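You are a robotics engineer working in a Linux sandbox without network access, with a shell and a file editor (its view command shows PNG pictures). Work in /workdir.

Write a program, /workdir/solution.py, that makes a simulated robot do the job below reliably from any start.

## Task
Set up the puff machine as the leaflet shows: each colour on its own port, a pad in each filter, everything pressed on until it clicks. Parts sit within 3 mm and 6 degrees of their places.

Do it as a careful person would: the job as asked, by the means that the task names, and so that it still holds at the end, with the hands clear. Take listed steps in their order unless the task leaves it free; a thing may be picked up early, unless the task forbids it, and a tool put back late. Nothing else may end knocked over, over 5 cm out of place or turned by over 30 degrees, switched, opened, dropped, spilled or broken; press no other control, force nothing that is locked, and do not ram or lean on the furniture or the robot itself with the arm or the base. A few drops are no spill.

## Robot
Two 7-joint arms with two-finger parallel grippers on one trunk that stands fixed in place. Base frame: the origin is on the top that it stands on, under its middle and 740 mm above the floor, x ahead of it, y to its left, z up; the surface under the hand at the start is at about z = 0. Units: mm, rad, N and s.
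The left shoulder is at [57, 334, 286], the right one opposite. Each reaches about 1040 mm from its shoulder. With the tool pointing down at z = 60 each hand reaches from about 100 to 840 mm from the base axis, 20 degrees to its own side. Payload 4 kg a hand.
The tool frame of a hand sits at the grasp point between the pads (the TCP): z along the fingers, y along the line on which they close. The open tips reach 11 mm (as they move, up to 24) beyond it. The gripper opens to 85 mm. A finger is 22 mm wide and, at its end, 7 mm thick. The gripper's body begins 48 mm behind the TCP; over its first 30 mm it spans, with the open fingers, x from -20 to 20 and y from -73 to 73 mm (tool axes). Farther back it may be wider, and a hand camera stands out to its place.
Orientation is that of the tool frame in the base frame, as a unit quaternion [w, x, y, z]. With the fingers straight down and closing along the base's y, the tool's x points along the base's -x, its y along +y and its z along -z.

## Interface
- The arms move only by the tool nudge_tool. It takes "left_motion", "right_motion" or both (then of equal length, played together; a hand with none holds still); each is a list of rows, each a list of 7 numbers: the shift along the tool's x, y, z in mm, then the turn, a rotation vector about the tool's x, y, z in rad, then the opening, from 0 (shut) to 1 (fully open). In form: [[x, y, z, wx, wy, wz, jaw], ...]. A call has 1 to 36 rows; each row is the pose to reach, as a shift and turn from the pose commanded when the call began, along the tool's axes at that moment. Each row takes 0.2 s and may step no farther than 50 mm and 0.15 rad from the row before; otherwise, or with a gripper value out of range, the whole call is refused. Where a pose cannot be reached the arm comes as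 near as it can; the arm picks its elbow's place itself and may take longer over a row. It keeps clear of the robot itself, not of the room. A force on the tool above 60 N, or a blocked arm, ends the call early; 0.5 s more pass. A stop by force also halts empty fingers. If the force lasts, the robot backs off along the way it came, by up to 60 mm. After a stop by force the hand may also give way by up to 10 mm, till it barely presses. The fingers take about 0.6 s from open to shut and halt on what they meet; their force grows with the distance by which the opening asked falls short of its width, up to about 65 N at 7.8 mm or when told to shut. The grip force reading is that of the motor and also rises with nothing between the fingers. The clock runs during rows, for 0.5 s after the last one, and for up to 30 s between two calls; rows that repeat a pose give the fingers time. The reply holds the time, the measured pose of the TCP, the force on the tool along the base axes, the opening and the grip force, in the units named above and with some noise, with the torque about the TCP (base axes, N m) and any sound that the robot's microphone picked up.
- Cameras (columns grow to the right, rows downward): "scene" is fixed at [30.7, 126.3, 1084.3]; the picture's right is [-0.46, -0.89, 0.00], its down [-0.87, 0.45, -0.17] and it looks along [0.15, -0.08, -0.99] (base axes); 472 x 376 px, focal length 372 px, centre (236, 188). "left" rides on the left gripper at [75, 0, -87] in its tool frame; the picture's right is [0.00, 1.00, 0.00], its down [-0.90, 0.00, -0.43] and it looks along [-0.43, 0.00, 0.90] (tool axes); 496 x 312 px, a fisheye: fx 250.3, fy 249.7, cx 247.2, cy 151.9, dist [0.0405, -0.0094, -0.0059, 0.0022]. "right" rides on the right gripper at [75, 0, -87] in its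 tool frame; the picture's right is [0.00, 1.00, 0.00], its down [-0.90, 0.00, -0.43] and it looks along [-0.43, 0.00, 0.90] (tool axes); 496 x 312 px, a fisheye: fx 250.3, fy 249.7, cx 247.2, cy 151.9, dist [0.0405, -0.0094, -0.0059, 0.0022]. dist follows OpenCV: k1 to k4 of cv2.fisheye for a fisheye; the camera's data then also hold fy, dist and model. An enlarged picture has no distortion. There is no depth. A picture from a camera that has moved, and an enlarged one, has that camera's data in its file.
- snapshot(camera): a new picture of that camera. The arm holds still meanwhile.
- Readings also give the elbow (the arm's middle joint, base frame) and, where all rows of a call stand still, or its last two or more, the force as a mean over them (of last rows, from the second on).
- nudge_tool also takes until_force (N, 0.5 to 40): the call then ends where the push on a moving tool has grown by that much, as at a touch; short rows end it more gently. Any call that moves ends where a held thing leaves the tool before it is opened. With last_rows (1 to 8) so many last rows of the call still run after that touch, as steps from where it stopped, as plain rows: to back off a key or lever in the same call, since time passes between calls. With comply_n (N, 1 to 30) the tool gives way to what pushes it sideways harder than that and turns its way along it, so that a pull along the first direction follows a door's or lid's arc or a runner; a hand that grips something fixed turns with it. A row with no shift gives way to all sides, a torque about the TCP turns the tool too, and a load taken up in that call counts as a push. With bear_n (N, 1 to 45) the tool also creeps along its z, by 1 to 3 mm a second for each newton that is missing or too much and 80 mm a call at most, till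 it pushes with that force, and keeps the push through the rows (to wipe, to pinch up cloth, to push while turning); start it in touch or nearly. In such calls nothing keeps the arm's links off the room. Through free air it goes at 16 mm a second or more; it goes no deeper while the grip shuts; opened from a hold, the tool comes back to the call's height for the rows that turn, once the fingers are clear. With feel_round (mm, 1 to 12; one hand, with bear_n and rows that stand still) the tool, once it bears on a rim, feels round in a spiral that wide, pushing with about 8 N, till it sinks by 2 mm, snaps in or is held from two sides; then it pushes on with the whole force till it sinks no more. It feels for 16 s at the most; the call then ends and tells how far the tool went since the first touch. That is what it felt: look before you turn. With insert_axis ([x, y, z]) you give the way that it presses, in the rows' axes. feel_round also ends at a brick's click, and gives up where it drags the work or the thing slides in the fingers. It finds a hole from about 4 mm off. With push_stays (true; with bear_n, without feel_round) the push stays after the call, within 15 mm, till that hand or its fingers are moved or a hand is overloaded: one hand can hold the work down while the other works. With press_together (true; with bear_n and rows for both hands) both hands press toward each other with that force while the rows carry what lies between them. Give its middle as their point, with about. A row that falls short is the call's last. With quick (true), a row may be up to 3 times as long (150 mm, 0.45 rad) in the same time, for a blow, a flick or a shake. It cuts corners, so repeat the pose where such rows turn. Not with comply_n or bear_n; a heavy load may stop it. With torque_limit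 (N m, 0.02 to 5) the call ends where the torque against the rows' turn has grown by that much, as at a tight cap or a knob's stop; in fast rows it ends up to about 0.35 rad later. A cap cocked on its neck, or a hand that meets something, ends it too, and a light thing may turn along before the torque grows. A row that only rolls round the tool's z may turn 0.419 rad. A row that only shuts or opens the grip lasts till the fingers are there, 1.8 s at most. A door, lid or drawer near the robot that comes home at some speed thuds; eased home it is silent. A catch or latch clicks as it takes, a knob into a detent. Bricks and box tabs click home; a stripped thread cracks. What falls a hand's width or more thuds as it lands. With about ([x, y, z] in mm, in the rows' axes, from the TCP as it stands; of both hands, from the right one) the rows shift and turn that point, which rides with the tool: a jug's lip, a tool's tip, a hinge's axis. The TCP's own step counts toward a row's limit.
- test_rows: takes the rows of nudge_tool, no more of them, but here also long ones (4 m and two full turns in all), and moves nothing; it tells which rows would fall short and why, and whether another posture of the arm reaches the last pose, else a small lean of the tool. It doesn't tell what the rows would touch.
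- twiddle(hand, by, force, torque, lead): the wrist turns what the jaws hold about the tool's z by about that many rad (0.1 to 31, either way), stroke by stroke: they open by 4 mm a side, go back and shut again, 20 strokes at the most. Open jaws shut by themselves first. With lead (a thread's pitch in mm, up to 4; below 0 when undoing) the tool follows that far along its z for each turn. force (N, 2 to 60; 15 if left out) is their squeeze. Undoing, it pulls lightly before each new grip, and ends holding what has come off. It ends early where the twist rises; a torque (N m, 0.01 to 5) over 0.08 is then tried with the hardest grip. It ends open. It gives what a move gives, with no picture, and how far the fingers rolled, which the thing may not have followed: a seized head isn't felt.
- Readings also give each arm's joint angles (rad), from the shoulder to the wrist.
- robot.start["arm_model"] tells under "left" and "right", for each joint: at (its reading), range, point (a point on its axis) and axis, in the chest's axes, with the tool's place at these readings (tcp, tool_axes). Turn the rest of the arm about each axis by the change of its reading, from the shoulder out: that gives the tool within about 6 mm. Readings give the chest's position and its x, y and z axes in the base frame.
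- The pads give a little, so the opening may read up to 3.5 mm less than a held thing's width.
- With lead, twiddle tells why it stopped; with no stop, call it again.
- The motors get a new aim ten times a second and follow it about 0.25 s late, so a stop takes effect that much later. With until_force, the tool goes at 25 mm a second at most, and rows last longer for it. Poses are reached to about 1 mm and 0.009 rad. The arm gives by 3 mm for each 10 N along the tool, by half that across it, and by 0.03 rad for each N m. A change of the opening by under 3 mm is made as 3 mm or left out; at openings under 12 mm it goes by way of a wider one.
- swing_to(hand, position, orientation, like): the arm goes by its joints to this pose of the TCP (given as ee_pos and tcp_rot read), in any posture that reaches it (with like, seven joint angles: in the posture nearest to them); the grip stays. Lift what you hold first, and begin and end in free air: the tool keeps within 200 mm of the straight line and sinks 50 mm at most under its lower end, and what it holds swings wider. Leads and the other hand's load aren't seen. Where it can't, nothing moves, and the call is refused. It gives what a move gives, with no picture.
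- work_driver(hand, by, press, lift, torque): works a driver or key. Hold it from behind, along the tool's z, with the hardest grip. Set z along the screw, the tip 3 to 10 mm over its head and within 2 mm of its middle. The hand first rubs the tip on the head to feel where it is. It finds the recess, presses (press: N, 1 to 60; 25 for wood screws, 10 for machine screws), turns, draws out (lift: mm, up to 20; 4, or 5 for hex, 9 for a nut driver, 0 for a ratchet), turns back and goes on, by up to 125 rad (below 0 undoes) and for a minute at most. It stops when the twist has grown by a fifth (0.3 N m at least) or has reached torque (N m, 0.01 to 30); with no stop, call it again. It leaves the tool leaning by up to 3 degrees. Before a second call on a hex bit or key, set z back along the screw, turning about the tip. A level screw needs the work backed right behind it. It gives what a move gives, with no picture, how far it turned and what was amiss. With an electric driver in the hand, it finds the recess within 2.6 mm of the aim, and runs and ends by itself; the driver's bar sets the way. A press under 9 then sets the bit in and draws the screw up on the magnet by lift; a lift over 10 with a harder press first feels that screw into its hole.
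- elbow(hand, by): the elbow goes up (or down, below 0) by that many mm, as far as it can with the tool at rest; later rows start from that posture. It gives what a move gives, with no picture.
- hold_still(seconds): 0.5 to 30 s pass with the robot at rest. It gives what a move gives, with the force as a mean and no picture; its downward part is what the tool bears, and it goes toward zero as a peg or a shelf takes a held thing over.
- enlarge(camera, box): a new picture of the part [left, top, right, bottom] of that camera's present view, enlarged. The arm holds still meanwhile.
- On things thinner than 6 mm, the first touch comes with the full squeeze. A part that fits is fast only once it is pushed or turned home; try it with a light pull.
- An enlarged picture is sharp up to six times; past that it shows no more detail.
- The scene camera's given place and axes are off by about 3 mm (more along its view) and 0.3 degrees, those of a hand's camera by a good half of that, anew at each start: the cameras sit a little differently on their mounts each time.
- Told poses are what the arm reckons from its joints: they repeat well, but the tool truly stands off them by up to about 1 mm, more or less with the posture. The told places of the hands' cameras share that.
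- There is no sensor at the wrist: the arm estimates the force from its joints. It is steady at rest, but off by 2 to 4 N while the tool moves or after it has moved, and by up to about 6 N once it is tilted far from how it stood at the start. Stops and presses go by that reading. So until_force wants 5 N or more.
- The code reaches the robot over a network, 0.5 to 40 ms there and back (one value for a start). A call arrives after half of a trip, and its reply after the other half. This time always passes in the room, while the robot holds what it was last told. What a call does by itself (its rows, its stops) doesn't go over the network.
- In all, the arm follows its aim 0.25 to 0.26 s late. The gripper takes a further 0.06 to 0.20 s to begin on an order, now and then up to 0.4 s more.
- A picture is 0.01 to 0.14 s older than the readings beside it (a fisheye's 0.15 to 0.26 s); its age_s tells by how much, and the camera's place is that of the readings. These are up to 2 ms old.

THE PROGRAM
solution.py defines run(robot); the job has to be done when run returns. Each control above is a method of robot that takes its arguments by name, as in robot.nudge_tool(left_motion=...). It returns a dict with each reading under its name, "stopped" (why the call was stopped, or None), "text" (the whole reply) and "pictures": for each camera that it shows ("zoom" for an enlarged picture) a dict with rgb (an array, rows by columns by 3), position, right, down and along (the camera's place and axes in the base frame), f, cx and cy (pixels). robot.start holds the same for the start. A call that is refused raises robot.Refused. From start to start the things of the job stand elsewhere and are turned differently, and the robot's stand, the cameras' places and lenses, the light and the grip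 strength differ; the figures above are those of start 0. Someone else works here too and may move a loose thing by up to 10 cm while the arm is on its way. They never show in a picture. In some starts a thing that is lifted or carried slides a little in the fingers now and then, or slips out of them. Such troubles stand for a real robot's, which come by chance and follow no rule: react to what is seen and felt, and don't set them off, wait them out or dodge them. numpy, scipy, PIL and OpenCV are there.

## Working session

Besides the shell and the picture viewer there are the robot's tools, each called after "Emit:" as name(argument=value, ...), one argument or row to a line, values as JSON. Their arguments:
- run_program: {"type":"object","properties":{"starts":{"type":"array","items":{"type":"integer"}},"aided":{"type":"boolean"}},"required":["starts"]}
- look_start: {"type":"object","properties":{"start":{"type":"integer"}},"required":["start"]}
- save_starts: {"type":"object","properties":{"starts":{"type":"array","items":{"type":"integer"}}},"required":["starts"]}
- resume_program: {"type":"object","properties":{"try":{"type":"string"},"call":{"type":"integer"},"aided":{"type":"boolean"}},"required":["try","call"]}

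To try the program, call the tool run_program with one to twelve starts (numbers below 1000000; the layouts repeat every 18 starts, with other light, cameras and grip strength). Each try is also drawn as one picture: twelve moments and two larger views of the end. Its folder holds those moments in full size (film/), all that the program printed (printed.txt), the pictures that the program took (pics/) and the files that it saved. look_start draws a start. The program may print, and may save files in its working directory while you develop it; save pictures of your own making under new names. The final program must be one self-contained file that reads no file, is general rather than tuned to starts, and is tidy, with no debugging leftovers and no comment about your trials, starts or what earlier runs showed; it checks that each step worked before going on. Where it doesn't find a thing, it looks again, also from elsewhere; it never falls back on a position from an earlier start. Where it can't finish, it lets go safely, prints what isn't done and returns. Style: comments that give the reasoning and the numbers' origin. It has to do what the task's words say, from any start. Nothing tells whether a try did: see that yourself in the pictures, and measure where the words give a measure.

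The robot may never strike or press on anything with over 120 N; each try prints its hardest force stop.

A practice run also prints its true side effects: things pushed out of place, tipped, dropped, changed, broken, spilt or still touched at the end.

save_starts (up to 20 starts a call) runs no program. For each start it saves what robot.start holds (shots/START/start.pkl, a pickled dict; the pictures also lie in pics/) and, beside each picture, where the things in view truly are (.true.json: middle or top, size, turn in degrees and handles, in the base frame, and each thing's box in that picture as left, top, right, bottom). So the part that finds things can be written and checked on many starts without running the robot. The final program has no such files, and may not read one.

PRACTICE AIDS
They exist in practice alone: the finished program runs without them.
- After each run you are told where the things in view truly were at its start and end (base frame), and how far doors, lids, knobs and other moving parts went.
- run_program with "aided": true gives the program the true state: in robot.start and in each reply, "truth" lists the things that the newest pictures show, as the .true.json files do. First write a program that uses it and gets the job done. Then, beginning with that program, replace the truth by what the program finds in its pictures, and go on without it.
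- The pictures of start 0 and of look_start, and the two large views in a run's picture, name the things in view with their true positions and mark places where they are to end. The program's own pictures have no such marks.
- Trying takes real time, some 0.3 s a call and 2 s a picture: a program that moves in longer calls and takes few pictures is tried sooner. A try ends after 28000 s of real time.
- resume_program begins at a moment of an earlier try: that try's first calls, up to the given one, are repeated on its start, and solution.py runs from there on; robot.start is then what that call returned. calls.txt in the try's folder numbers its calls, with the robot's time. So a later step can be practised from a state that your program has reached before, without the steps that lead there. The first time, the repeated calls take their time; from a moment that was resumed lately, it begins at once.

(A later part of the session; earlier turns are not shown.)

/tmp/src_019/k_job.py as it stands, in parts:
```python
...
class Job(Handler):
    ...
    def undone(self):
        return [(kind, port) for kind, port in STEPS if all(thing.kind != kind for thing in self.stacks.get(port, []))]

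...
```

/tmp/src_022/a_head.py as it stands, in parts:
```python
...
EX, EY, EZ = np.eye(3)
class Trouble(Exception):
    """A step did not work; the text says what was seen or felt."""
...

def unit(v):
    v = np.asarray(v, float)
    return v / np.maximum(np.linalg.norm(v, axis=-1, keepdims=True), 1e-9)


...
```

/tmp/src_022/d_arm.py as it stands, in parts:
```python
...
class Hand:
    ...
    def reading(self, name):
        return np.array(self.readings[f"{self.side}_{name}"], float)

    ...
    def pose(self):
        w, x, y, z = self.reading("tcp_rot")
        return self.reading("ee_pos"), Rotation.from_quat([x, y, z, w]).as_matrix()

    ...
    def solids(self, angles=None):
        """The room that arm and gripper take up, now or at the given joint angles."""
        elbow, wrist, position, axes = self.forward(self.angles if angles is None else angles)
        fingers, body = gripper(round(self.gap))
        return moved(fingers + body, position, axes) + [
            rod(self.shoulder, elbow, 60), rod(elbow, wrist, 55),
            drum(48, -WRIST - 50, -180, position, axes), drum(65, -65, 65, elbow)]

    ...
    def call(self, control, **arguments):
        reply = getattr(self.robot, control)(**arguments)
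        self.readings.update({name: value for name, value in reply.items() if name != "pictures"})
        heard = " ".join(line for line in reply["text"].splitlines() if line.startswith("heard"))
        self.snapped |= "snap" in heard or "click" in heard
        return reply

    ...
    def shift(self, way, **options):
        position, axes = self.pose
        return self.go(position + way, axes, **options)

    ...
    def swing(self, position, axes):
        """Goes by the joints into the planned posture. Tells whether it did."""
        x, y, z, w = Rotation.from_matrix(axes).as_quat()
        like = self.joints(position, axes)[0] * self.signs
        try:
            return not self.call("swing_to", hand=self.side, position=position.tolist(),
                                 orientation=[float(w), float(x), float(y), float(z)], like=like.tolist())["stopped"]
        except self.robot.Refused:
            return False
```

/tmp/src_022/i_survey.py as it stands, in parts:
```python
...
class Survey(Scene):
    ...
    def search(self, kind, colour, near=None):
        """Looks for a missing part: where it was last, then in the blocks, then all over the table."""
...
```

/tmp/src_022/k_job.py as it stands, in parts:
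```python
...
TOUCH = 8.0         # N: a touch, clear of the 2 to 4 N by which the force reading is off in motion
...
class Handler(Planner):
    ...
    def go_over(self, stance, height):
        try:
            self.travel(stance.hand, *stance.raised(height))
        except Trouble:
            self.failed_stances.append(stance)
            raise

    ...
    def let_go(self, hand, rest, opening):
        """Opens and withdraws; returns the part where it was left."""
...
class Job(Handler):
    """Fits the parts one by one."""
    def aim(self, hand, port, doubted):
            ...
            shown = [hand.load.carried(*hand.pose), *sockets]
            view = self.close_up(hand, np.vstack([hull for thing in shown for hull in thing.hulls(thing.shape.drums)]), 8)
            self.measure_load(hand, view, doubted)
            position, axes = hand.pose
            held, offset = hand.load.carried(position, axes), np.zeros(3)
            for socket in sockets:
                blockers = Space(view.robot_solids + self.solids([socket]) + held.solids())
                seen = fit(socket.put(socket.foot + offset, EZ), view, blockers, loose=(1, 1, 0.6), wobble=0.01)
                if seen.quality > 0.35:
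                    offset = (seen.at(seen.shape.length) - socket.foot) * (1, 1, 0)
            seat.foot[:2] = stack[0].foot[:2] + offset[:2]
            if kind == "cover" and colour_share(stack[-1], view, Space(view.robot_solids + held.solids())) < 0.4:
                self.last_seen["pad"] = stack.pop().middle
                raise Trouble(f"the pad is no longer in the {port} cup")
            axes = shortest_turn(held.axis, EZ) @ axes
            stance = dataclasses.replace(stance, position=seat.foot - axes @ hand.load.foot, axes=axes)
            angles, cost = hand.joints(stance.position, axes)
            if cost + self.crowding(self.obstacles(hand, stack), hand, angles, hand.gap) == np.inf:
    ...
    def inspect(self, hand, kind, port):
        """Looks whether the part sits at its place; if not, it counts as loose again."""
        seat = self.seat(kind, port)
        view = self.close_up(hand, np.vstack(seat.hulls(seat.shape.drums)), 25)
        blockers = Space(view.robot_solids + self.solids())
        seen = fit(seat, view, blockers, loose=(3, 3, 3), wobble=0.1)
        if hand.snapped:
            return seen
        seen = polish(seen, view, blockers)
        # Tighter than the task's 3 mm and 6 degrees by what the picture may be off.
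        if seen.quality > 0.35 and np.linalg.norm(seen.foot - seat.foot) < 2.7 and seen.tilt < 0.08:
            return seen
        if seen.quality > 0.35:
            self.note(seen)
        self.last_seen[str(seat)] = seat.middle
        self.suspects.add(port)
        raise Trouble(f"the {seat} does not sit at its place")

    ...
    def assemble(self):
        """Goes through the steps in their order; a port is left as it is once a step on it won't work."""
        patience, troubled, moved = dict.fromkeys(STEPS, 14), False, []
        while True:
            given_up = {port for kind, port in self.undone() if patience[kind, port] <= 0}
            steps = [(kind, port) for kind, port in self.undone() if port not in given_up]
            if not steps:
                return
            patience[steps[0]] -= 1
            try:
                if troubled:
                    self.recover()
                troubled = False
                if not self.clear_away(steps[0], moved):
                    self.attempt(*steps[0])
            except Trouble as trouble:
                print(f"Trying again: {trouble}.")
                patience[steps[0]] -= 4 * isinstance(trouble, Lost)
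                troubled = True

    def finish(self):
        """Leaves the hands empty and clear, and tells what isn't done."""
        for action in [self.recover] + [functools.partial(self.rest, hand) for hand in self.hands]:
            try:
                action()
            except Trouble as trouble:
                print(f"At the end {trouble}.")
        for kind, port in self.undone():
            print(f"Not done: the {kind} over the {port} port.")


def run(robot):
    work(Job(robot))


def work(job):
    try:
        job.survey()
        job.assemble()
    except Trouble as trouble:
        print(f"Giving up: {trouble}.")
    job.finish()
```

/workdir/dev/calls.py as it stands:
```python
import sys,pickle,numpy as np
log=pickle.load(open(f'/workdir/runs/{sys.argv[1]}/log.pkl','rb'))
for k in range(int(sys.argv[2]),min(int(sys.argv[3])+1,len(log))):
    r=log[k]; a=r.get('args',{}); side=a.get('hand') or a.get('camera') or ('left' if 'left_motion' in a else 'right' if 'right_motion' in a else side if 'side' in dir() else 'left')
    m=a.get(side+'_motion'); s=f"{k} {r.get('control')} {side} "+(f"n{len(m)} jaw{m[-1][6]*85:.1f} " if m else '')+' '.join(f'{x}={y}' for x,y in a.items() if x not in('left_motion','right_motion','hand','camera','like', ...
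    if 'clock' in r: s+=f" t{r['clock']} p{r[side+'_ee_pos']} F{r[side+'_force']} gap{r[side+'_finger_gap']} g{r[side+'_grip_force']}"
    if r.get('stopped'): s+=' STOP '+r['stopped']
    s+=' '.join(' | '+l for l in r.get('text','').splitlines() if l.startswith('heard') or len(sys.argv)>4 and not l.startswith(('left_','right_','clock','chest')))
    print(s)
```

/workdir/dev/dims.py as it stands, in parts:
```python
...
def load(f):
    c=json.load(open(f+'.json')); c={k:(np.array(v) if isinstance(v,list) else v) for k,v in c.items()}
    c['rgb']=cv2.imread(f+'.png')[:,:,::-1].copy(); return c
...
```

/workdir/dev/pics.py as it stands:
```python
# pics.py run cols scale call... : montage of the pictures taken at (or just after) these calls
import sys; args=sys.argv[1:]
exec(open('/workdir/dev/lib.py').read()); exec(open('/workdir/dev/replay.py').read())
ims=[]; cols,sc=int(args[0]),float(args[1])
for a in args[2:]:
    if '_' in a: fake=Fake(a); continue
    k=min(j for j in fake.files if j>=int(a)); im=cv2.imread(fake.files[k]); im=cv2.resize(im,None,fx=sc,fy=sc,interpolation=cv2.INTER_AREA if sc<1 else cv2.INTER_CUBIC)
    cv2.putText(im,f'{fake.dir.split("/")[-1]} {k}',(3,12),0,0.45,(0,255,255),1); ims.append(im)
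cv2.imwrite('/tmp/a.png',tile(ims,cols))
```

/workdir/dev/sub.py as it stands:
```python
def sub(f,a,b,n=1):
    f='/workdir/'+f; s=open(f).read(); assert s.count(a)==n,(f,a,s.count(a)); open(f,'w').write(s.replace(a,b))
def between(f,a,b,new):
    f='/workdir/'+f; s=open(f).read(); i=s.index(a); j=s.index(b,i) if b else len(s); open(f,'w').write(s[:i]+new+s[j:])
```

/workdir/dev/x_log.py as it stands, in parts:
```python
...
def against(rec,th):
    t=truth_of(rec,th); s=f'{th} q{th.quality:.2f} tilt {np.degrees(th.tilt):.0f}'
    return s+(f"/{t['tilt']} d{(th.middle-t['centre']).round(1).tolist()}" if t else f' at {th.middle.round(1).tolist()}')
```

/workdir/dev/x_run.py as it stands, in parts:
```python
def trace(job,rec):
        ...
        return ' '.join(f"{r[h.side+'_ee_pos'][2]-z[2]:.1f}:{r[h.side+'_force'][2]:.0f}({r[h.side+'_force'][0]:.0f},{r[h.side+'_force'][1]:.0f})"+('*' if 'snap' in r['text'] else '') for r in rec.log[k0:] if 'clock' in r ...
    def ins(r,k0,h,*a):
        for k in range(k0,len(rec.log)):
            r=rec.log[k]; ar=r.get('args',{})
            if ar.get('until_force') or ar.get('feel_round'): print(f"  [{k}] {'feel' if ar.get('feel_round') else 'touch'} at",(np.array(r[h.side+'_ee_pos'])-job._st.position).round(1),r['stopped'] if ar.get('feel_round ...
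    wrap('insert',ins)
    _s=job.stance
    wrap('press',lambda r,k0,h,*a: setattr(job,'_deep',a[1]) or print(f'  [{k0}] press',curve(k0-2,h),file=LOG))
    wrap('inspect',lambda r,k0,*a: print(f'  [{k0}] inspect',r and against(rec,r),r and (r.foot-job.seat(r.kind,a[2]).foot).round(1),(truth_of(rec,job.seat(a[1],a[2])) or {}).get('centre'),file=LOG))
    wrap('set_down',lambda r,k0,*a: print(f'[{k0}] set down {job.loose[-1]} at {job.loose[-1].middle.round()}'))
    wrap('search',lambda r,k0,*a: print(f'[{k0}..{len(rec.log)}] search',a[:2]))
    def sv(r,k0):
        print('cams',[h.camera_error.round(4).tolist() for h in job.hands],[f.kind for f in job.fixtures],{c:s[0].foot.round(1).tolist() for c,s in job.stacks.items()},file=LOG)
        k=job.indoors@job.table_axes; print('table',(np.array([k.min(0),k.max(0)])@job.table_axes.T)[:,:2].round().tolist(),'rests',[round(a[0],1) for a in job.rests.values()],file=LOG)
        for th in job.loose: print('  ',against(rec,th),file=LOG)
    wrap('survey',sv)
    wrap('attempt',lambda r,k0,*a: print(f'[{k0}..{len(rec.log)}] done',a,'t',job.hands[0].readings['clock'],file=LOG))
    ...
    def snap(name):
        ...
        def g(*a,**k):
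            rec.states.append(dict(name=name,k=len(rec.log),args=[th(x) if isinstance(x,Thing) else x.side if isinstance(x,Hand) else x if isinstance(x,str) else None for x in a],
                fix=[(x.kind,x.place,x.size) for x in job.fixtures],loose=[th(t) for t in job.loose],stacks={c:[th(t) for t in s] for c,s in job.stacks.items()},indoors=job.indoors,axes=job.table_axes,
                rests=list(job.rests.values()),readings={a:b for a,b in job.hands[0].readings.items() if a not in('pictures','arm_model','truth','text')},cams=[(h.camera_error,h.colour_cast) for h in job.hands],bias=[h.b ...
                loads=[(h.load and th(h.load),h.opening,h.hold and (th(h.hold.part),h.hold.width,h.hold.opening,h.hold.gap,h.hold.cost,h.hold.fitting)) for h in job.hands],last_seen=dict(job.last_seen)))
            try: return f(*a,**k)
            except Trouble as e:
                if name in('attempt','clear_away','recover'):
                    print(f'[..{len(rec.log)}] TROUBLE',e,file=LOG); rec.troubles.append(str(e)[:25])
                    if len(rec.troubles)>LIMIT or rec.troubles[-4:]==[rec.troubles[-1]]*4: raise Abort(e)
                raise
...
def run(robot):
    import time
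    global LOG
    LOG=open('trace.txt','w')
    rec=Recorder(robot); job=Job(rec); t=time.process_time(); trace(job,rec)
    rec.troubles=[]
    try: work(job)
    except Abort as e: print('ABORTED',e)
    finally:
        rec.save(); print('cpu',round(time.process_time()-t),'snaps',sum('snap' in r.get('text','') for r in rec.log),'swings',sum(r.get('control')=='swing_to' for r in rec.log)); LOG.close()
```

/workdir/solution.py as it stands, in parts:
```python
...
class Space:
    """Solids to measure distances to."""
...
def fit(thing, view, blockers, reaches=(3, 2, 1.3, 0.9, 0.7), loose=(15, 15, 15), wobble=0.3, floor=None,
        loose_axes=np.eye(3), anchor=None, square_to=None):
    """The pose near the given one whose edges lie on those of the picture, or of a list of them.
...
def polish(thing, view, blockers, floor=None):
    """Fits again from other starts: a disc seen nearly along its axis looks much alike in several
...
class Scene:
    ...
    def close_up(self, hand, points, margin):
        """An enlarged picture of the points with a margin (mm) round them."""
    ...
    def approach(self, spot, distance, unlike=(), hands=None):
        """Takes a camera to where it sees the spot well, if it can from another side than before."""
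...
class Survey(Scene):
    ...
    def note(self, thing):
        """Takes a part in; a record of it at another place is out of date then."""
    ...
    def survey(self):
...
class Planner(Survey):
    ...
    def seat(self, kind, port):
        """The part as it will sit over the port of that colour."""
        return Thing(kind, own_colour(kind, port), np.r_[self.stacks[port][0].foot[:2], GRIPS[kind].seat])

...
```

Emit:
run_program(
  starts=[7,9,10,11,12,14,15,16,17],
  aided=true,
)

```text
start 7: the program ran to its end; ended at 695 s after 443 calls; force stops 0; side effects: none; picture: runs/022_start7/film.png
truly, at the start (base frame, mm): filter pad middle [229.0, 361.0, 7.0], turned -77.0 degrees; filter pad middle [128.0, -36.0, 7.0], turned 71.0 degrees; green filter cup middle [196.0, 132.0, 15.0], turned 153.0 degrees; green filter cover middle [430.0, 24.0, 15.0], turned -15.0 degrees; green seal middle [216.0, -114.0, 10.0], turned -123.0 degrees; green e-cigarette middle [480.0, 328.0, 56.0], turned -109.0 degrees; red filter cup middle [488.0, -163.0, 15.0], turned 41.0 degrees; red filter cover middle [428.0, 107.0, 15.0], turned -121.0 degrees; red seal middle [168.0, 57.0, 9.0], turned 17.0 degrees; red e-cigarette middle [424.0, -190.0, 56.0], turned -94.0 degrees; flow tube middle [420.0, -235.0, 58.0], turned -94.0 degrees; parts block middle [427.0, -145.0, 12.0], turned -94.0 degrees; parts block middle [466.0, 286.0, 12.0], turned -109.0 degrees; puff machine leaflet middle [665.0, 58.0, 133.0], turned -89.0 degrees
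truly, at the end (base frame, mm): filter pad middle [316.0, -7.0, 75.0], turned 47.0 degrees; green filter cup middle [315.0, 78.0, 59.0], turned 153.0 degrees; green filter cover middle [315.0, 78.0, 83.0], turned -40.0 degrees; green seal middle [315.0, 78.0, 101.0], turned -44.0 degrees; red filter cup middle [315.0, -8.0, 59.0], turned 95.0 degrees; red filter cover middle [315.0, -8.0, 83.0], turned -160.0 degrees; red seal middle [315.0, -8.0, 101.0], turned -12.0 degrees; red e-cigarette middle [315.0, -8.0, 152.0], turned -64.0 degrees; flow tube middle [315.0, -84.0, 90.0], turned -82.0 degrees
cpu 92 snaps 9 swings 23

start 9: the program ran to its end; ended at 726 s after 461 calls; force stops 0; side effects: none; picture: runs/022_start9/film.png
truly, at the start (base frame, mm): filter pad middle [172.0, 318.0, 7.0], turned -110.0 degrees; filter pad middle [478.0, -293.0, 7.0], turned 164.0 degrees; green filter cup middle [267.0, 276.0, 15.0], turned -164.0 degrees; green filter cover middle [167.0, -163.0, 15.0], turned 8.0 degrees; green seal middle [193.0, -314.0, 10.0], turned -12.0 degrees; green e-cigarette middle [382.0, 299.0, 56.0], turned -91.0 degrees; red filter cup middle [158.0, 58.0, 15.0], turned -159.0 degrees; red filter cover middle [266.0, 184.0, 15.0], turned -2.0 degrees; red seal middle [183.0, 213.0, 9.0], turned -27.0 degrees; red e-cigarette middle [302.0, -342.0, 56.0], turned -97.0 degrees; flow tube middle [297.0, -387.0, 58.0], turned -97.0 degrees; puff machine leaflet middle [552.0, 72.0, 133.0], turned -98.0 degrees; parts block middle [380.0, 254.0, 12.0], turned -91.0 degrees; parts block middle [308.0, -298.0, 12.0], turned -97.0 degrees
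truly, at the end (base frame, mm): filter pad middle [315.0, 78.0, 75.0], turned -114.0 degrees; filter pad middle [316.0, -8.0, 75.0], turned -105.0 degrees; green filter cup middle [315.0, 78.0, 59.0], turned -168.0 degrees; green filter cover middle [315.0, 78.0, 83.0], turned 73.0 degrees; green seal middle [315.0, 78.0, 101.0], turned 45.0 degrees; green e-cigarette middle [315.0, 78.0, 152.0], turned -93.0 degrees; red filter cup middle [315.0, -8.0, 59.0], turned -159.0 degrees; red filter cover middle [315.0, -8.0, 83.0], turned -48.0 degrees; red seal middle [316.0, -8.0, 101.0], turned 102.0 degrees; red e-cigarette middle [315.0, -8.0, 151.0], turned -101.0 degrees; flow tube middle [315.0, -84.0, 90.0], turned -110.0 degrees
[331] set down green seal at [ 475. -275.    9.]
cpu 100 snaps 9 swings 22

start 10: the program ran to its end; ended at 734 s after 467 calls; force stops 0; side effects: none; picture: runs/022_start10/film.png
truly, at the start (base frame, mm): filter pad middle [218.0, 35.0, 7.0], turned -170.0 degrees; filter pad middle [209.0, -199.0, 7.0], turned -93.0 degrees; green filter cup middle [417.0, 405.0, 15.0], turned -67.0 degrees; green filter cover middle [174.0, -82.0, 15.0], turned -13.0 degrees; green seal middle [322.0, -414.0, 10.0], turned 57.0 degrees; green e-cigarette middle [396.0, 285.0, 56.0], turned -79.0 degrees; red filter cup middle [428.0, -223.0, 15.0], turned 76.0 degrees; red filter cover middle [262.0, 258.0, 15.0], turned -109.0 degrees; red seal middle [445.0, 95.0, 9.0], turned 134.0 degrees; red e-cigarette middle [320.0, -273.0, 56.0], turned -89.0 degrees; flow tube middle [321.0, -318.0, 58.0], turned -89.0 degrees; parts block middle [319.0, -228.0, 12.0], turned -89.0 degrees; puff machine leaflet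 middle [641.0, 90.0, 133.0], turned -96.0 degrees; parts block middle [405.0, 241.0, 12.0], turned -79.0 degrees
truly, at the end (base frame, mm): filter pad middle [316.0, 128.0, 75.0], turned -155.0 degrees; filter pad middle [315.0, 42.0, 75.0], turned -97.0 degrees; green filter cup middle [315.0, 128.0, 59.0], turned -107.0 degrees; green filter cover middle [315.0, 128.0, 83.0], turned -17.0 degrees; green seal middle [315.0, 128.0, 101.0], turned -160.0 degrees; green e-cigarette middle [315.0, 128.0, 151.0], turned -84.0 degrees; red filter cup middle [315.0, 42.0, 59.0], turned 71.0 degrees; red filter cover middle [315.0, 42.0, 83.0], turned -93.0 degrees; red seal middle [315.0, 42.0, 101.0], turned 49.0 degrees; red e-cigarette middle [315.0, 42.0, 151.0], turned -101.0 degrees; flow tube middle [315.0, -34.0, 91.0], turned -56.0 degrees
Trying again: the fingers shut to 0.0 mm on the red cover.
Trying again: the red cover is no longer where it was.
cpu 102 snaps 9 swings 23

start 11: the program ran to its end; ended at 820 s after 503 calls; force stops 0; side effects: none; picture: runs/022_start11/film.png
truly, at the start (base frame, mm): filter pad middle [366.0, 193.0, 7.0], turned -16.0 degrees; filter pad middle [103.0, -167.0, 7.0], turned -93.0 degrees; green filter cup middle [125.0, 143.0, 15.0], turned -151.0 degrees; green filter cover middle [372.0, 47.0, 15.0], turned -111.0 degrees; green seal middle [158.0, 52.0, 10.0], turned 141.0 degrees; green e-cigarette middle [274.0, 370.0, 56.0], turned -93.0 degrees; red filter cup middle [162.0, -143.0, 15.0], turned 130.0 degrees; red filter cover middle [138.0, -21.0, 15.0], turned -55.0 degrees; red seal middle [386.0, 376.0, 9.0], turned 160.0 degrees; red e-cigarette middle [368.0,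 -259.0, 56.0], turned -106.0 degrees; flow tube middle [356.0, -302.0, 58.0], turned -106.0 degrees; puff machine leaflet middle [591.0, -79.0, 133.0], turned -85.0 degrees; parts block middle [381.0, -216.0, 12.0], turned -106.0 degrees; parts block middle [272.0, 325.0, 12.0], turned -93.0 degrees
truly, at the end (base frame, mm): filter pad middle [264.0, 43.0, 75.0], turned 22.0 degrees; filter pad middle [265.0, 127.0, 75.0], turned -102.0 degrees; green filter cup middle [265.0, 128.0, 59.0], turned -151.0 degrees; green filter cover middle [265.0, 128.0, 83.0], turned -111.0 degrees; green seal middle [265.0, 128.0, 101.0], turned 67.0 degrees; green e-cigarette middle [265.0, 128.0, 151.0], turned -84.0 degrees; red filter cup middle [265.0, 42.0, 59.0], turned 140.0 degrees; red filter cover middle [265.0, 42.0, 83.0], turned -51.0 degrees; red seal middle [264.0, 42.0, 101.0], turned 61.0 degrees; red e-cigarette middle [264.0, 42.0, 152.0], turned -107.0 degrees; flow tube middle [265.0, -34.0, 90.0], turned -111.0 degrees
[130] set down green seal at [575. 275.   9.]
Trying again: the fingers shut to 36.5 mm on the pad.
Trying again: the pad is no longer where it was.
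[236..245] search ('pad', 'white')
cpu 109 snaps 9 swings 22

start 12: the program ran to its end; ended at 802 s after 482 calls; force stops 0; side effects: none; picture: runs/022_start12/film.png
truly, at the start (base frame, mm): filter pad middle [157.0, 115.0, 7.0], turned -98.0 degrees; filter pad middle [287.0, -486.0, 7.0], turned 86.0 degrees; green filter cup middle [408.0, 2.0, 15.0], turned 90.0 degrees; green filter cover middle [277.0, -408.0, 15.0], turned 50.0 degrees; green seal middle [152.0, -323.0, 10.0], turned -28.0 degrees; green e-cigarette middle [290.0, 330.0, 56.0], turned -106.0 degrees; red filter cup middle [157.0, 45.0, 15.0], turned 111.0 degrees; red filter cover middle [406.0, 281.0, 15.0], turned 89.0 degrees; red seal middle [389.0, 132.0, 9.0], turned 173.0 degrees; red e-cigarette middle [431.0, -302.0, 56.0], turned -69.0 degrees; flow tube middle [448.0, -344.0, 58.0], turned -69.0 degrees; parts block middle [415.0, -260.0, 12.0], turned -69.0 degrees; puff machine leaflet middle [600.0, 21.0, 133.0], turned -91.0 degrees; parts block middle [277.0, 287.0, 12.0], turned -106.0 degrees
truly, at the end (base frame, mm): filter pad middle [315.0, -7.0, 75.0], turned -151.0 degrees; green filter cup middle [315.0, 78.0, 59.0], turned 61.0 degrees; green filter cover middle [315.0, 78.0, 83.0], turned 29.0 degrees; green seal middle [315.0, 78.0, 101.0], turned -100.0 degrees; red filter cup middle [315.0, -8.0, 59.0], turned 16.0 degrees; red filter cover middle [315.0, -8.0, 83.0], turned 88.0 degrees; red seal middle [315.0, -8.0, 101.0], turned -50.0 degrees; red e-cigarette middle [315.0, -8.0, 151.0], turned -13.0 degrees; flow tube middle [315.0, -84.0, 90.0], turned -67.0 degrees
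Trying again: the fingers shut to 0.0 mm on the red cup.
Trying again: the red cup is no longer where it was.
[346] set down green seal at [475. 375.   9.]
cpu 116 snaps 9 swings 26

start 14: the program ran to its end; ended at 737 s after 466 calls; force stops 0; side effects: none; picture: runs/022_start14/film.png
truly, at the start (base frame, mm): filter pad middle [149.0, 243.0, 7.0], turned -166.0 degrees; filter pad middle [452.0, -192.0, 7.0], turned -7.0 degrees; green filter cup middle [425.0, 233.0, 15.0], turned 155.0 degrees; green filter cover middle [204.0, -8.0, 15.0], turned 171.0 degrees; green seal middle [163.0, -183.0, 10.0], turned -7.0 degrees; green e-cigarette middle [293.0, 271.0, 56.0], turned -72.0 degrees; red filter cup middle [228.0, -404.0, 15.0], turned -162.0 degrees; red filter cover middle [422.0, -40.0, 15.0], turned 47.0 degrees; red seal middle [183.0, 189.0, 10.0], turned 86.0 degrees; red e-cigarette middle [308.0, -418.0, 56.0], turned -91.0 degrees; flow tube middle [307.0, -463.0, 58.0], turned -91.0 degrees; puff machine leaflet middle [599.0, -87.0, 133.0], turned -91.0 degrees; parts block middle [309.0, -373.0, 12.0], turned -91.0 degrees; parts block middle [307.0, 228.0, 12.0], turned -72.0 degrees
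truly, at the end (base frame, mm): filter pad middle [315.0, 27.0, 75.0], turned -175.0 degrees; filter pad middle [315.0, -57.0, 75.0], turned 43.0 degrees; green filter cup middle [315.0, 28.0, 59.0], turned 163.0 degrees; green filter cover middle [315.0, 28.0, 83.0], turned 171.0 degrees; green seal middle [315.0, 28.0, 101.0], turned -88.0 degrees; green e-cigarette middle [315.0, 28.0, 151.0], turned -71.0 degrees; red filter cup middle [315.0, -58.0, 59.0], turned -111.0 degrees; red filter cover middle [315.0, -58.0, 83.0], turned 33.0 degrees; red seal middle [315.0, -58.0, 101.0], turned -104.0 degrees; red e-cigarette middle [315.0, -58.0, 151.0], turned -97.0 degrees; flow tube middle [315.0, -134.0, 90.0], turned -49.0 degrees
Trying again: the fingers shut to 0.0 mm on the green cup.
Trying again: the green cup is no longer where it was.
[167..174] search ('cup', 'green')
cpu 109 snaps 9 swings 18

start 15: the program ran to its end; ended at 733 s after 463 calls; force stops 0; side effects: none; picture: runs/022_start15/film.png
truly, at the start (base frame, mm): filter pad middle [206.0, 380.0, 7.0], turned -46.0 degrees; filter pad middle [433.0, -45.0, 7.0], turned 83.0 degrees; green filter cup middle [179.0, 288.0, 15.0], turned -105.0 degrees; green filter cover middle [146.0, -50.0, 15.0], turned 147.0 degrees; green seal middle [161.0, -219.0, 10.0], turned 29.0 degrees; green e-cigarette middle [404.0, 328.0, 56.0], turned -71.0 degrees; red filter cup middle [368.0, -417.0, 15.0], turned 43.0 degrees; red filter cover middle [411.0, 64.0, 15.0], turned -71.0 degrees; red seal middle [319.0, 414.0, 9.0], turned 162.0 degrees; red e-cigarette middle [420.0, -350.0, 56.0], turned -85.0 degrees; flow tube middle [424.0, -395.0, 58.0], turned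 -85.0 degrees; puff machine leaflet middle [611.0, 24.0, 133.0], turned -84.0 degrees; parts block middle [419.0, 285.0, 12.0], turned -71.0 degrees; parts block middle [416.0, -305.0, 12.0], turned -85.0 degrees
truly, at the end (base frame, mm): filter pad middle [315.0, -8.0, 75.0], turned 88.0 degrees; green filter cup middle [315.0, 78.0, 59.0], turned -111.0 degrees; green filter cover middle [315.0, 78.0, 83.0], turned 142.0 degrees; green seal middle [315.0, 78.0, 101.0], turned -27.0 degrees; green e-cigarette middle [315.0, 78.0, 151.0], turned -74.0 degrees; red filter cup middle [315.0, -8.0, 59.0], turned 113.0 degrees; red filter cover middle [315.0, -8.0, 83.0], turned -76.0 degrees; red seal middle [315.0, -8.0, 101.0], turned 152.0 degrees; red e-cigarette middle [315.0, -8.0, 151.0], turned -38.0 degrees; flow tube middle [315.0, -84.0, 90.0], turned 22.0 degrees
[280] set down red seal at [251. 250.   9.]
Trying again: the fingers shut to 13.2 mm on the red seal.
cpu 98 snaps 9 swings 22

start 16: the program ran to its end; ended at 776 s after 500 calls; force stops 0; side effects: none; picture: runs/022_start16/film.png
truly, at the start (base frame, mm): filter pad middle [787.0, 249.0, 7.0], turned -45.0 degrees; filter pad middle [268.0, -30.0, 7.0], turned -47.0 degrees; green filter cup middle [571.0, 167.0, 15.0], turned 174.0 degrees; green filter cover middle [388.0, 149.0, 15.0], turned 9.0 degrees; green seal middle [422.0, 67.0, 9.0], turned 18.0 degrees; green e-cigarette middle [872.0, 13.0, 56.0], turned -176.0 degrees; red filter cup middle [490.0, -44.0, 15.0], turned 119.0 degrees; red filter cover middle [636.0, -39.0, 15.0], turned 28.0 degrees; red seal middle [895.0, 126.0, 9.0], turned 49.0 degrees; red e-cigarette middle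 [282.0, -144.0, 56.0], turned -171.0 degrees; flow tube middle [237.0, -151.0, 58.0], turned -171.0 degrees; parts block middle [326.0, -137.0, 12.0], turned -171.0 degrees; puff machine leaflet middle [686.0, -269.0, 133.0], turned 179.0 degrees
truly, at the end (base frame, mm): filter pad middle [627.0, 35.0, 75.0], turned -49.0 degrees; filter pad middle [542.0, 35.0, 75.0], turned -47.0 degrees; green filter cup middle [628.0, 35.0, 59.0], turned 163.0 degrees; green filter cover middle [628.0, 35.0, 83.0], turned -41.0 degrees; green seal middle [628.0, 35.0, 101.0], turned -161.0 degrees; green e-cigarette middle [628.0, 34.0, 151.0], turned -170.0 degrees; red filter cup middle [542.0, 35.0, 59.0], turned 139.0 degrees; red filter cover middle [542.0, 35.0, 83.0], turned -8.0 degrees; red seal middle [542.0, 35.0, 101.0], turned -79.0 degrees; red e-cigarette middle [542.0, 35.0, 152.0], turned 178.0 degrees; flow tube middle [466.0, 35.0, 90.0], turned -155.0 degrees; parts block middle [326.0, -138.0, 12.0], turned -171.0 degrees
[163] set down green seal at [225. 124.  10.]
cpu 134 snaps 9 swings 20

start 17: the program ran to its end; ended at 663 s after 437 calls; force stops 0; side effects: none; picture: runs/022_start17/film.png
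truly, at the start (base frame, mm): filter pad middle [232.0, 257.0, 7.0], turned -17.0 degrees; filter pad middle [442.0, -249.0, 7.0], turned 47.0 degrees; green filter cup middle [413.0, 296.0, 16.0], turned 99.0 degrees; green filter cover middle [419.0, -97.0, 15.0], turned 81.0 degrees; green seal middle [404.0, -65.0, 9.0], turned 114.0 degrees; green e-cigarette middle [413.0, 380.0, 56.0], turned -119.0 degrees; red filter cup middle [195.0, -159.0, 15.0], turned -99.0 degrees; red filter cover middle [202.0, 117.0, 15.0], turned 49.0 degrees; red seal middle [422.0, 117.0, 10.0], turned -159.0 degrees; red e-cigarette middle [337.0, -209.0, 56.0], turned -88.0 degrees; flow tube middle [339.0, -254.0, 58.0], turned -88.0 degrees; puff machine leaflet middle [608.0, 184.0, 133.0], turned -82.0 degrees; parts block middle [335.0, -164.0, 12.0], turned -88.0 degrees; parts block middle [391.0, 341.0, 12.0], turned -119.0 degrees
truly, at the end (base frame, mm): filter pad middle [315.0, 178.0, 75.0], turned -27.0 degrees; filter pad middle [315.0, 92.0, 75.0], turned 46.0 degrees; green filter cup middle [315.0, 178.0, 59.0], turned 16.0 degrees; green filter cover middle [315.0, 178.0, 83.0], turned 82.0 degrees; green seal middle [315.0, 178.0, 101.0], turned 67.0 degrees; green e-cigarette middle [315.0, 178.0, 152.0], turned 176.0 degrees; red filter cup middle [315.0, 92.0, 59.0], turned -39.0 degrees; red filter cover middle [315.0, 92.0, 83.0], turned 26.0 degrees; red seal middle [315.0, 92.0, 101.0], turned -135.0 degrees; flow tube middle [315.0, 16.0, 90.0], turned -105.0 degrees
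cpu 93 snaps 9 swings 13
```

```bash
cd /workdir; ls runs/022_start7 runs/022_start7/film; grep -h "inspect.*e-cig" runs/022_start{7,12,17}/trace.txt; grep -B6 -A6 "TROUBLE" runs/022_start15/trace.txt | cut -c1-200; python -c "
import cv2;print(cv2.imread('runs/022_start7/film.png').shape)"
```

```text
runs/022_start7:
calls.txt
film
film.png
log.pkl
pics
printed.txt
solution.py
states.pkl
trace.txt

runs/022_start7/film:
00_0s.png
01_24s.png
02_50s.png
03_98s.png
04_127s.png
05_160s.png
06_211s.png
07_268s.png
08_334s.png
09_459s.png
10_569s.png
11_695s.png
  [381] inspect red e-cigarette q0.70 tilt 0/0 d[0.1, 0.8, 0.1] [-0.4 -0.3  0.8] [315.0, -8.0, 152.0]
  [410] inspect green e-cigarette q0.74 tilt 0/0 d[1.5, 1.2, 0.5] [0.5 0.7 0.2] [315.0, 78.0, 151.0]
  [419] inspect red e-cigarette q0.70 tilt 0/0 d[0.0, 1.1, 1.2] [ 0.6 -0.5  0.9] [315.0, -8.0, 151.0]
  [450] inspect green e-cigarette q0.92 tilt 1/0 d[-1.7, 1.6, -1.2] [-1.8  0.6 -0.5] [315.0, 78.0, 152.0]
  [373] inspect red e-cigarette q0.71 tilt 1/0 d[-1.5, 0.6, 1.0] [-0.2  0.   0.7] [315.0, 92.0, 151.0]
  [401] inspect green e-cigarette q0.70 tilt 1/0 d[-1.2, -0.3, -0.2] [ 0.4 -0.5  0.5] [315.0, 178.0, 152.0]
  [261] touch at [-0.4 -0.3  0.4] 
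  [268] inspect green cover q0.81 tilt 0/0 d[-1.7, -0.5, -0.6] [-0.9 -0.3 -0.4] [315.0, 78.0, 83.0]
[245..270] done ('cover', 'green') t 444.0
  [274] seen red seal q0.87 tilt 90/90 d[-1.6, -0.9, 0.4]
  [270] took red seal left slant -60.7 lean 20 gap 20.8 open 41 cost 5.1 foot [ -0.6 -12.5  19.9]
  [289] seen red seal q0.82 tilt 90/90 d[-1.4, -0.9, 0.4]
[..294] TROUBLE the fingers shut to 13.2 mm on the red seal
  [302] seen red seal q0.81 tilt 90/90 d[0.3, 0.3, 0.4]
  [295] took red seal right slant -30.4 lean 60 gap 16.0 open 35 cost 5.5 foot [ 7.1  0.  39.4]
  [313] load slant -30.3 foot [ 7.1 -0.1 39.9] gap 16.0 red seal q0.56 tilt 0/0 d[0.4, -0.2, -0.4]
  [308] aim lean 30 socket-port [0.4 0.6]
  [314] touch at [-0.2 -0.1 14.3] 
  [315] touch at [ 0.4 -0.   4.8] 
(1000, 1280, 3)
```

View /workdir/runs/022_start7/film.png

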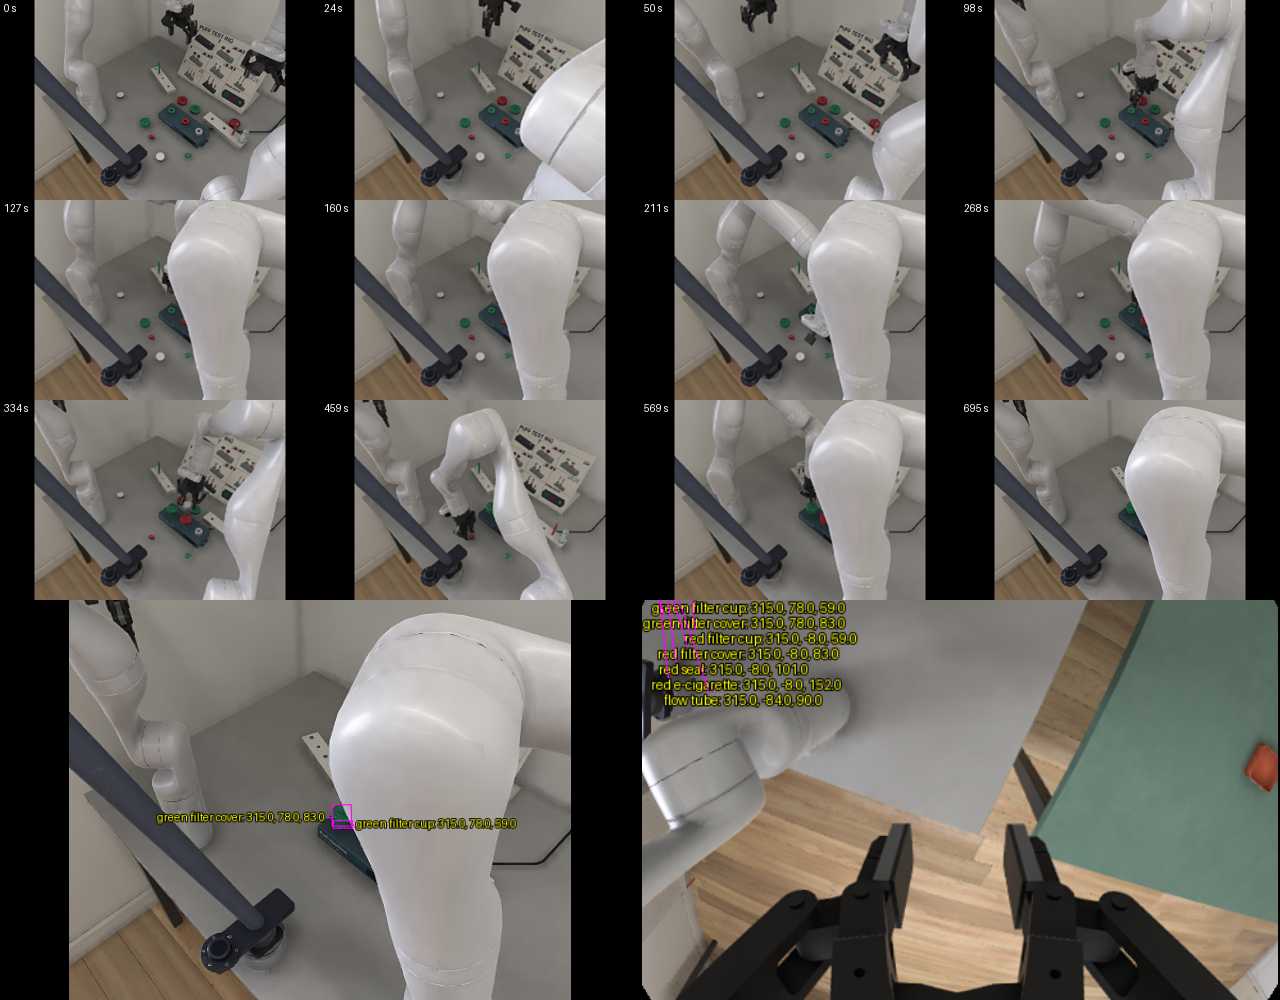

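```bash
cd /workdir; python - <<'EOF'
import re,glob,numpy as np,collections
D=collections.defaultdict(list)
for f in glob.glob('runs/02[0-2]_*/trace.txt'):
    for l in open(f):
        m=re.search(r'inspect (?:red |green )?([a-z\- ]+) q([\d.]+) tilt (\d+)/?\d* .*?\] \[(.*?)\]',l)
        if m: D[m[1]].append((float(m[2]),int(m[3]),np.linalg.norm([float(x) for x in m[4].split()])))
for k,v in D.items():
    v=np.array(v); print(k,len(v),'q',np.percentile(v[:,0],[0,10,50]).round(2),'tilt',np.percentile(v[:,1],[50,90,100]),'off',np.percentile(v[:,2],[50,90,100]).round(1))
EOF
python - <<'EOF'
import pickle
log=pickle.load(open('/workdir/runs/022_start15/log.pkl','rb'))
for k in range(280,305):
    for t in log[k].get('truth',[]):
        if t['name']=='red seal': print(k,t['centre'],t['yaw'],end='; ')
EOF
```

```text
cup 38 q [0.76 0.81 0.86] tilt [1. 3. 4.] off [0.9 1.5 2.3]
pad 38 q [0.81 0.89 0.94] tilt [0.  0.3 1. ] off [0.8 1.3 1.5]
cover 36 q [0.77 0.78 0.85] tilt [0. 1. 1.] off [0.8 1.3 2.1]
seal 36 q [0.36 0.41 0.49] tilt [2. 3. 5.] off [0.8 1.8 2.6]
e-cigarette 35 q [0.63 0.68 0.77] tilt [0. 1. 3.] off [1.4 2.5 4.2]
flow tube 16 q [0.75 0.78 0.82] tilt [1. 1. 1.] off [1.1 1.6 1.9]
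280 [250.0, 252.0, 94.0] -135.0; 281 [250.0, 251.0, 34.0] -135.0; 282 [251.0, 251.0, 10.0] -136.0; 283 [251.0, 251.0, 9.0] -135.0; 284 [251.0, 251.0, 9.0] -135.0; 285 [251.0, 251.0, 9.0] -135.0; 286 [251.0, 251.0, 9.0] -135.0; 287 [251.0, 251.0, 9.0] -135.0; 288 [251.0, 251.0, 9.0] -135.0; 289 [251.0, 251.0, 9.0] -135.0; 290 [251.0, 251.0, 9.0] -135.0; 291 [251.0, 251.0, 9.0] -135.0; 292 [250.0, 250.0, 9.0] -135.0; 293 [250.0, 250.0, 9.0] -135.0; 294 [250.0, 250.0, 9.0] -135.0; 295 [250.0, 250.0, 9.0] -135.0; 296 [250.0, 250.0, 9.0] -135.0; 297 [250.0, 250.0, 9.0] -135.0; 298 [250.0, 250.0, 9.0] -135.0; 299 [250.0, 250.0, 9.0] -135.0; 300 [250.0, 250.0, 9.0] -135.0; 301 [250.0, 250.0, 9.0] -135.0; 302 [250.0, 250.0, 9.0] -135.0; 303 [250.0, 250.0, 9.0] -135.0; 304 [250.0, 250.0, 9.0] -135.0; 
```

```bash
cd /workdir; python dev/calls.py 022_start15 286 296 | cut -c1-220; python dev/pics.py 2 0.9 022_start15 289 302
```

```text
286 nudge_tool left n14 jaw35.0  t474.3 p[264.8, 235.6, 113.0] F[-0.8, -0.8, 1.0] gap35.6 g0.1
287 hold_still left  t475.3 p[264.6, 235.8, 113.0] F[-0.9, -1.0, 1.1] gap35.6 g0.0
288 enlarge left 
289 nudge_tool left n1 jaw35.0  t477.5 p[263.2, 237.1, 108.3] F[0.8, -1.3, 2.4] gap35.6 g0.0
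290 nudge_tool left n2 jaw35.0 until_force=10.0 t480.9 p[263.3, 236.5, 35.7] F[0.0, -1.5, 2.5] gap35.6 g0.1
291 nudge_tool left n1 jaw35.0 until_force=10.0 t481.7 p[263.7, 236.5, 28.0] F[0.7, -1.5, 2.2] gap35.6 g0.1
292 nudge_tool left n1 jaw14.0  t482.8 p[263.8, 236.3, 28.3] F[1.0, -1.6, 1.9] gap13.2 g46.8
293 nudge_tool left n1 jaw35.0  t483.8 p[263.8, 236.3, 28.3] F[0.7, -1.6, 1.5] gap35.2 g0.0
294 nudge_tool left n4 jaw35.0  t485.1 p[263.7, 236.2, 88.6] F[0.2, -1.8, -0.8] gap35.2 g0.0
295 nudge_tool right n1 jaw35.0  t486.2 p[136.7, -530.0, 399.6] F[3.2, 1.4, -0.5] gap35.6 g0.1
296 nudge_tool left n13 jaw35.0  t490.1 p[137.4, 531.2, 398.5] F[1.3, -0.6, 0.9] gap35.2 g0.1
```

View /tmp/a.png

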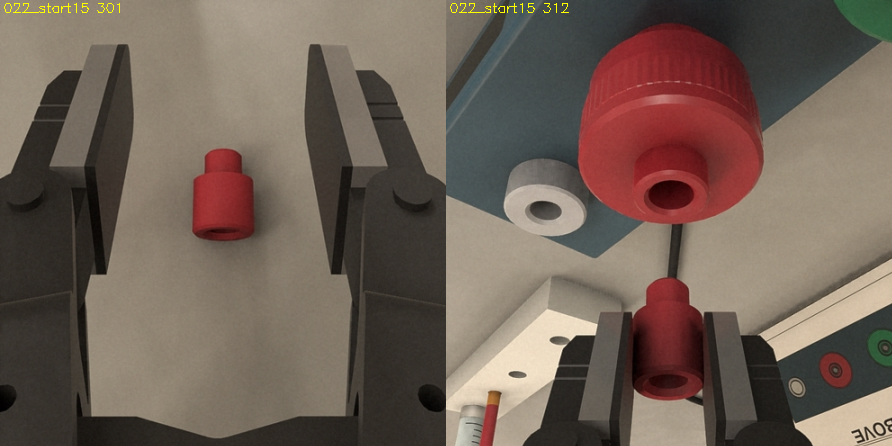

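```bash
cd /workdir; python - <<'EOF'
import pickle,glob,collections,numpy as np
D=collections.defaultdict(list)
for f in sorted(glob.glob('runs/02[0-2]_*/log.pkl')):
    log=pickle.load(open(f,'rb')); last={}
    for k,r in enumerate(log):
        for s in('left','right'):
            m=r.get('args',{}).get(s+'_motion')
            if m and 'clock' in r:
                j=round(m[-1][6]*85,1)
                if len(m)==1 and not any(m[0][:6]) and j<last.get(s,85)-2 and (j in(14,36,0)): D[j].append((r[s+'_finger_gap'],r[s+'_grip_force']))
                last[s]=j
print(14,sorted(D[14])); print(36,sorted(D[36])); print(0,[x for x in sorted(D[0]) if x[0]<10][::4])
EOF
```

```text
14 [(13.2, 46.8), (13.7, 0.1), (14.0, 0.0), (14.3, 0.0), (15.1, 27.2), (15.8, 12.9), (15.8, 16.6), (16.0, 10.5), (16.0, 11.1), (16.0, 11.1), (16.0, 11.4), (16.0, 12.4), (16.0, 12.5), (16.0, 13.0), (16.0, 13.5), (16.0, 13.7), (16.0, 13.8), (16.0, 14.5), (16.0, 16.1), (16.1, 12.3), (16.1, 14.1), (16.3, 12.2), (16.3, 13.0), (16.3, 13.3), (16.3, 14.5), (16.3, 14.6), (16.3, 16.8), (16.4, 9.5), (16.4, 10.5), (16.4, 10.6), (16.4, 11.5), (16.4, 11.7), (16.4, 11.7), (16.4, 11.9), (16.4, 12.2), (16.4, 12.6), (16.4, 12.9), (16.4, 13.0), (16.4, 14.4), (16.4, 15.3), (16.4, 15.5), (16.5, 11.3), (16.6, 8.6), (16.6, 10.7), (16.7, 8.9), (16.7, 9.0), (16.7, 10.3), (16.8, 10.8), (16.8, 10.8)]
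36 [(36.4, 0.0), (36.4, 0.0), (36.4, 0.0), (36.5, 0.1), (39.1, 18.3), (39.1, 20.9), (39.2, 15.9), (39.2, 16.4), (39.2, 17.1), (39.2, 17.6), (39.2, 18.6), (39.2, 24.1), (39.3, 15.4), (39.3, 19.9), (39.5, 17.2), (39.5, 17.8), (39.5, 17.8), (39.5, 17.8), (39.5, 18.0), (39.5, 18.1), (39.5, 18.5), (39.6, 15.5), (39.6, 15.7), (39.6, 15.8), (39.6, 16.1), (39.6, 16.2), (39.6, 16.8), (39.6, 17.1), (39.6, 18.9), (39.6, 20.4), (39.6, 20.7), (39.6, 22.1), (39.6, 27.8), (40.0, 16.1), (40.0, 17.2), (40.0, 17.3), (40.0, 17.8), (40.0, 18.5), (40.0, 18.9), (40.0, 19.4), (40.0, 20.1), (40.0, 20.6), (40.0, 21.9), (40.0, 23.6), (40.0, 24.0), (40.0, 24.4), (40.0, 26.1)]
0 [(0.0, 24.5), (0.0, 31.9), (0.0, 34.0), (0.0, 37.1), (0.0, 42.5), (0.0, 43.2), (0.0, 44.6), (0.0, 45.0), (0.0, 45.4), (0.0, 47.2), (0.0, 49.8), (0.0, 50.0), (0.0, 50.9), (0.0, 51.8), (0.0, 52.3), (9.2, 53.8), (9.5, 61.9), (9.5, 64.6), (9.6, 41.6), (9.6, 45.5), (9.6, 54.1), (9.6, 55.5), (9.6, 55.8), (9.6, 65.1), (9.7, 56.6), (9.7, 70.6)]
```

```bash
cd /workdir; cat > /tmp/e.py <<'EOF'
exec(open('/workdir/dev/sub.py').read())
sub('src/a_head.py','''

def unit(v):''','''

# A picture that shows too little may also leave a computation without a result.
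FAULTS = (Trouble, ValueError, cv2.error)


def unit(v):''')
sub('src/d_arm.py','''        reply = getattr(self.robot, control)(**arguments)
''','''        try:
            reply = getattr(self.robot, control)(**arguments)
        except self.robot.Refused as refusal:
            raise Trouble(f"{control} was refused: {refusal}") from refusal
''')
sub('src/d_arm.py','''        except self.robot.Refused:
            return False''','''        except Trouble:
            return False''')
between('src/k_job.py','''        seen = fit(seat, view, blockers, loose=(3, 3, 3), wobble=0.1)''','''        if seen.quality > 0.35:
            self.note(seen)''','''        seen = fit(seat, view, blockers, loose=(3, 3, 3), wobble=0.1)
        if hand.snapped and seen.quality > 0.2:     # the click tells its place better than a picture
            return
        seen = polish(seen, view, blockers)
        # Tighter than the task's 3 mm and 6 degrees by what the picture may be off.
        if seen.quality > 0.35 and np.linalg.norm(seen.foot - seat.foot) < 2.7 and seen.tilt < 0.08:
            return
''')
sub('src/k_job.py','''            except Trouble as trouble:
                print(f"Trying again''','''            except FAULTS as trouble:
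                print(f"Trying again''')
between('src/k_job.py','    def finish(self):',None,'''    def review(self):
        """A last look from well above, where the hand is also clear: are the stacks still straight?"""
        tops = [stack[-1] for stack in self.stacks.values()]
        ends = np.vstack([top.ends for top in tops])
        view = self.close_up(self.approach(ends.mean(axis=0), 400), ends, 30)
        for top in tops:
            seen = fit(top, view, Space(view.robot_solids + self.solids([top])), loose=(3, 3, 0.5), wobble=0.1)
            if seen.quality < 0.3 or seen.tilt > np.radians(6):
                print(f"Not sure that the {top} still sits straight.")

    def finish(self):
        """Leaves the hands empty and clear, and tells what isn't done."""
        for action in [self.recover] + [self.review] * bool(self.stacks):
            try:
                action()
            except FAULTS as trouble:
                print(f"At the end {trouble}.")
        for hand in self.hands:
            if hand.load:       # no bare spot could be got to, so it is lowered where it is
                rest = hand.reading("force")
                hand.shift(-hand.pose[0][2] * EZ, until_force=TOUCH)
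                self.let_go(hand, rest, hand.gap + 12)
        for kind, port in self.undone():
            print(f"Not done: the {kind} over the {port} port.")


def run(robot):
    job = Job(robot)
    for _ in range(3):
        try:
            job.survey()
        except FAULTS as trouble:
            print(f"Looking round again: {trouble}.")
        else:
            job.assemble()
            break
    job.finish()
''')
s=open('/workdir/dev/x_run.py').read()
s=s.replace('''def run(robot):
    import time
    global LOG''','''_run=run
def run(robot):
    import time
    global LOG,Job''').replace("try: work(job)","Job=lambda r: job\n    try: _run(rec)")
s=s.replace("""print(f'  [{k0}] inspect',r and against(rec,r),r and (r.foot-job.seat(r.kind,a[2]).foot).round(1),(truth_of""","""print(f'  [{k0}] inspect',a[0].snapped,(truth_of""")
s=s.replace("            except Trouble as e:\n","            except FAULTS as e:\n                if not isinstance(e,Trouble): import traceback; traceback.print_exc(file=LOG); print('FAULT',repr(e))\n")
open('/workdir/dev/x_run.py','w').write(s)
EOF
python /tmp/e.py; python dev/build.py dev/x_log.py dev/x_run.py dev/x_drop.py; python -c "import ast;ast.parse(open('solution.py').read())"
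```

```text
(no output)
```

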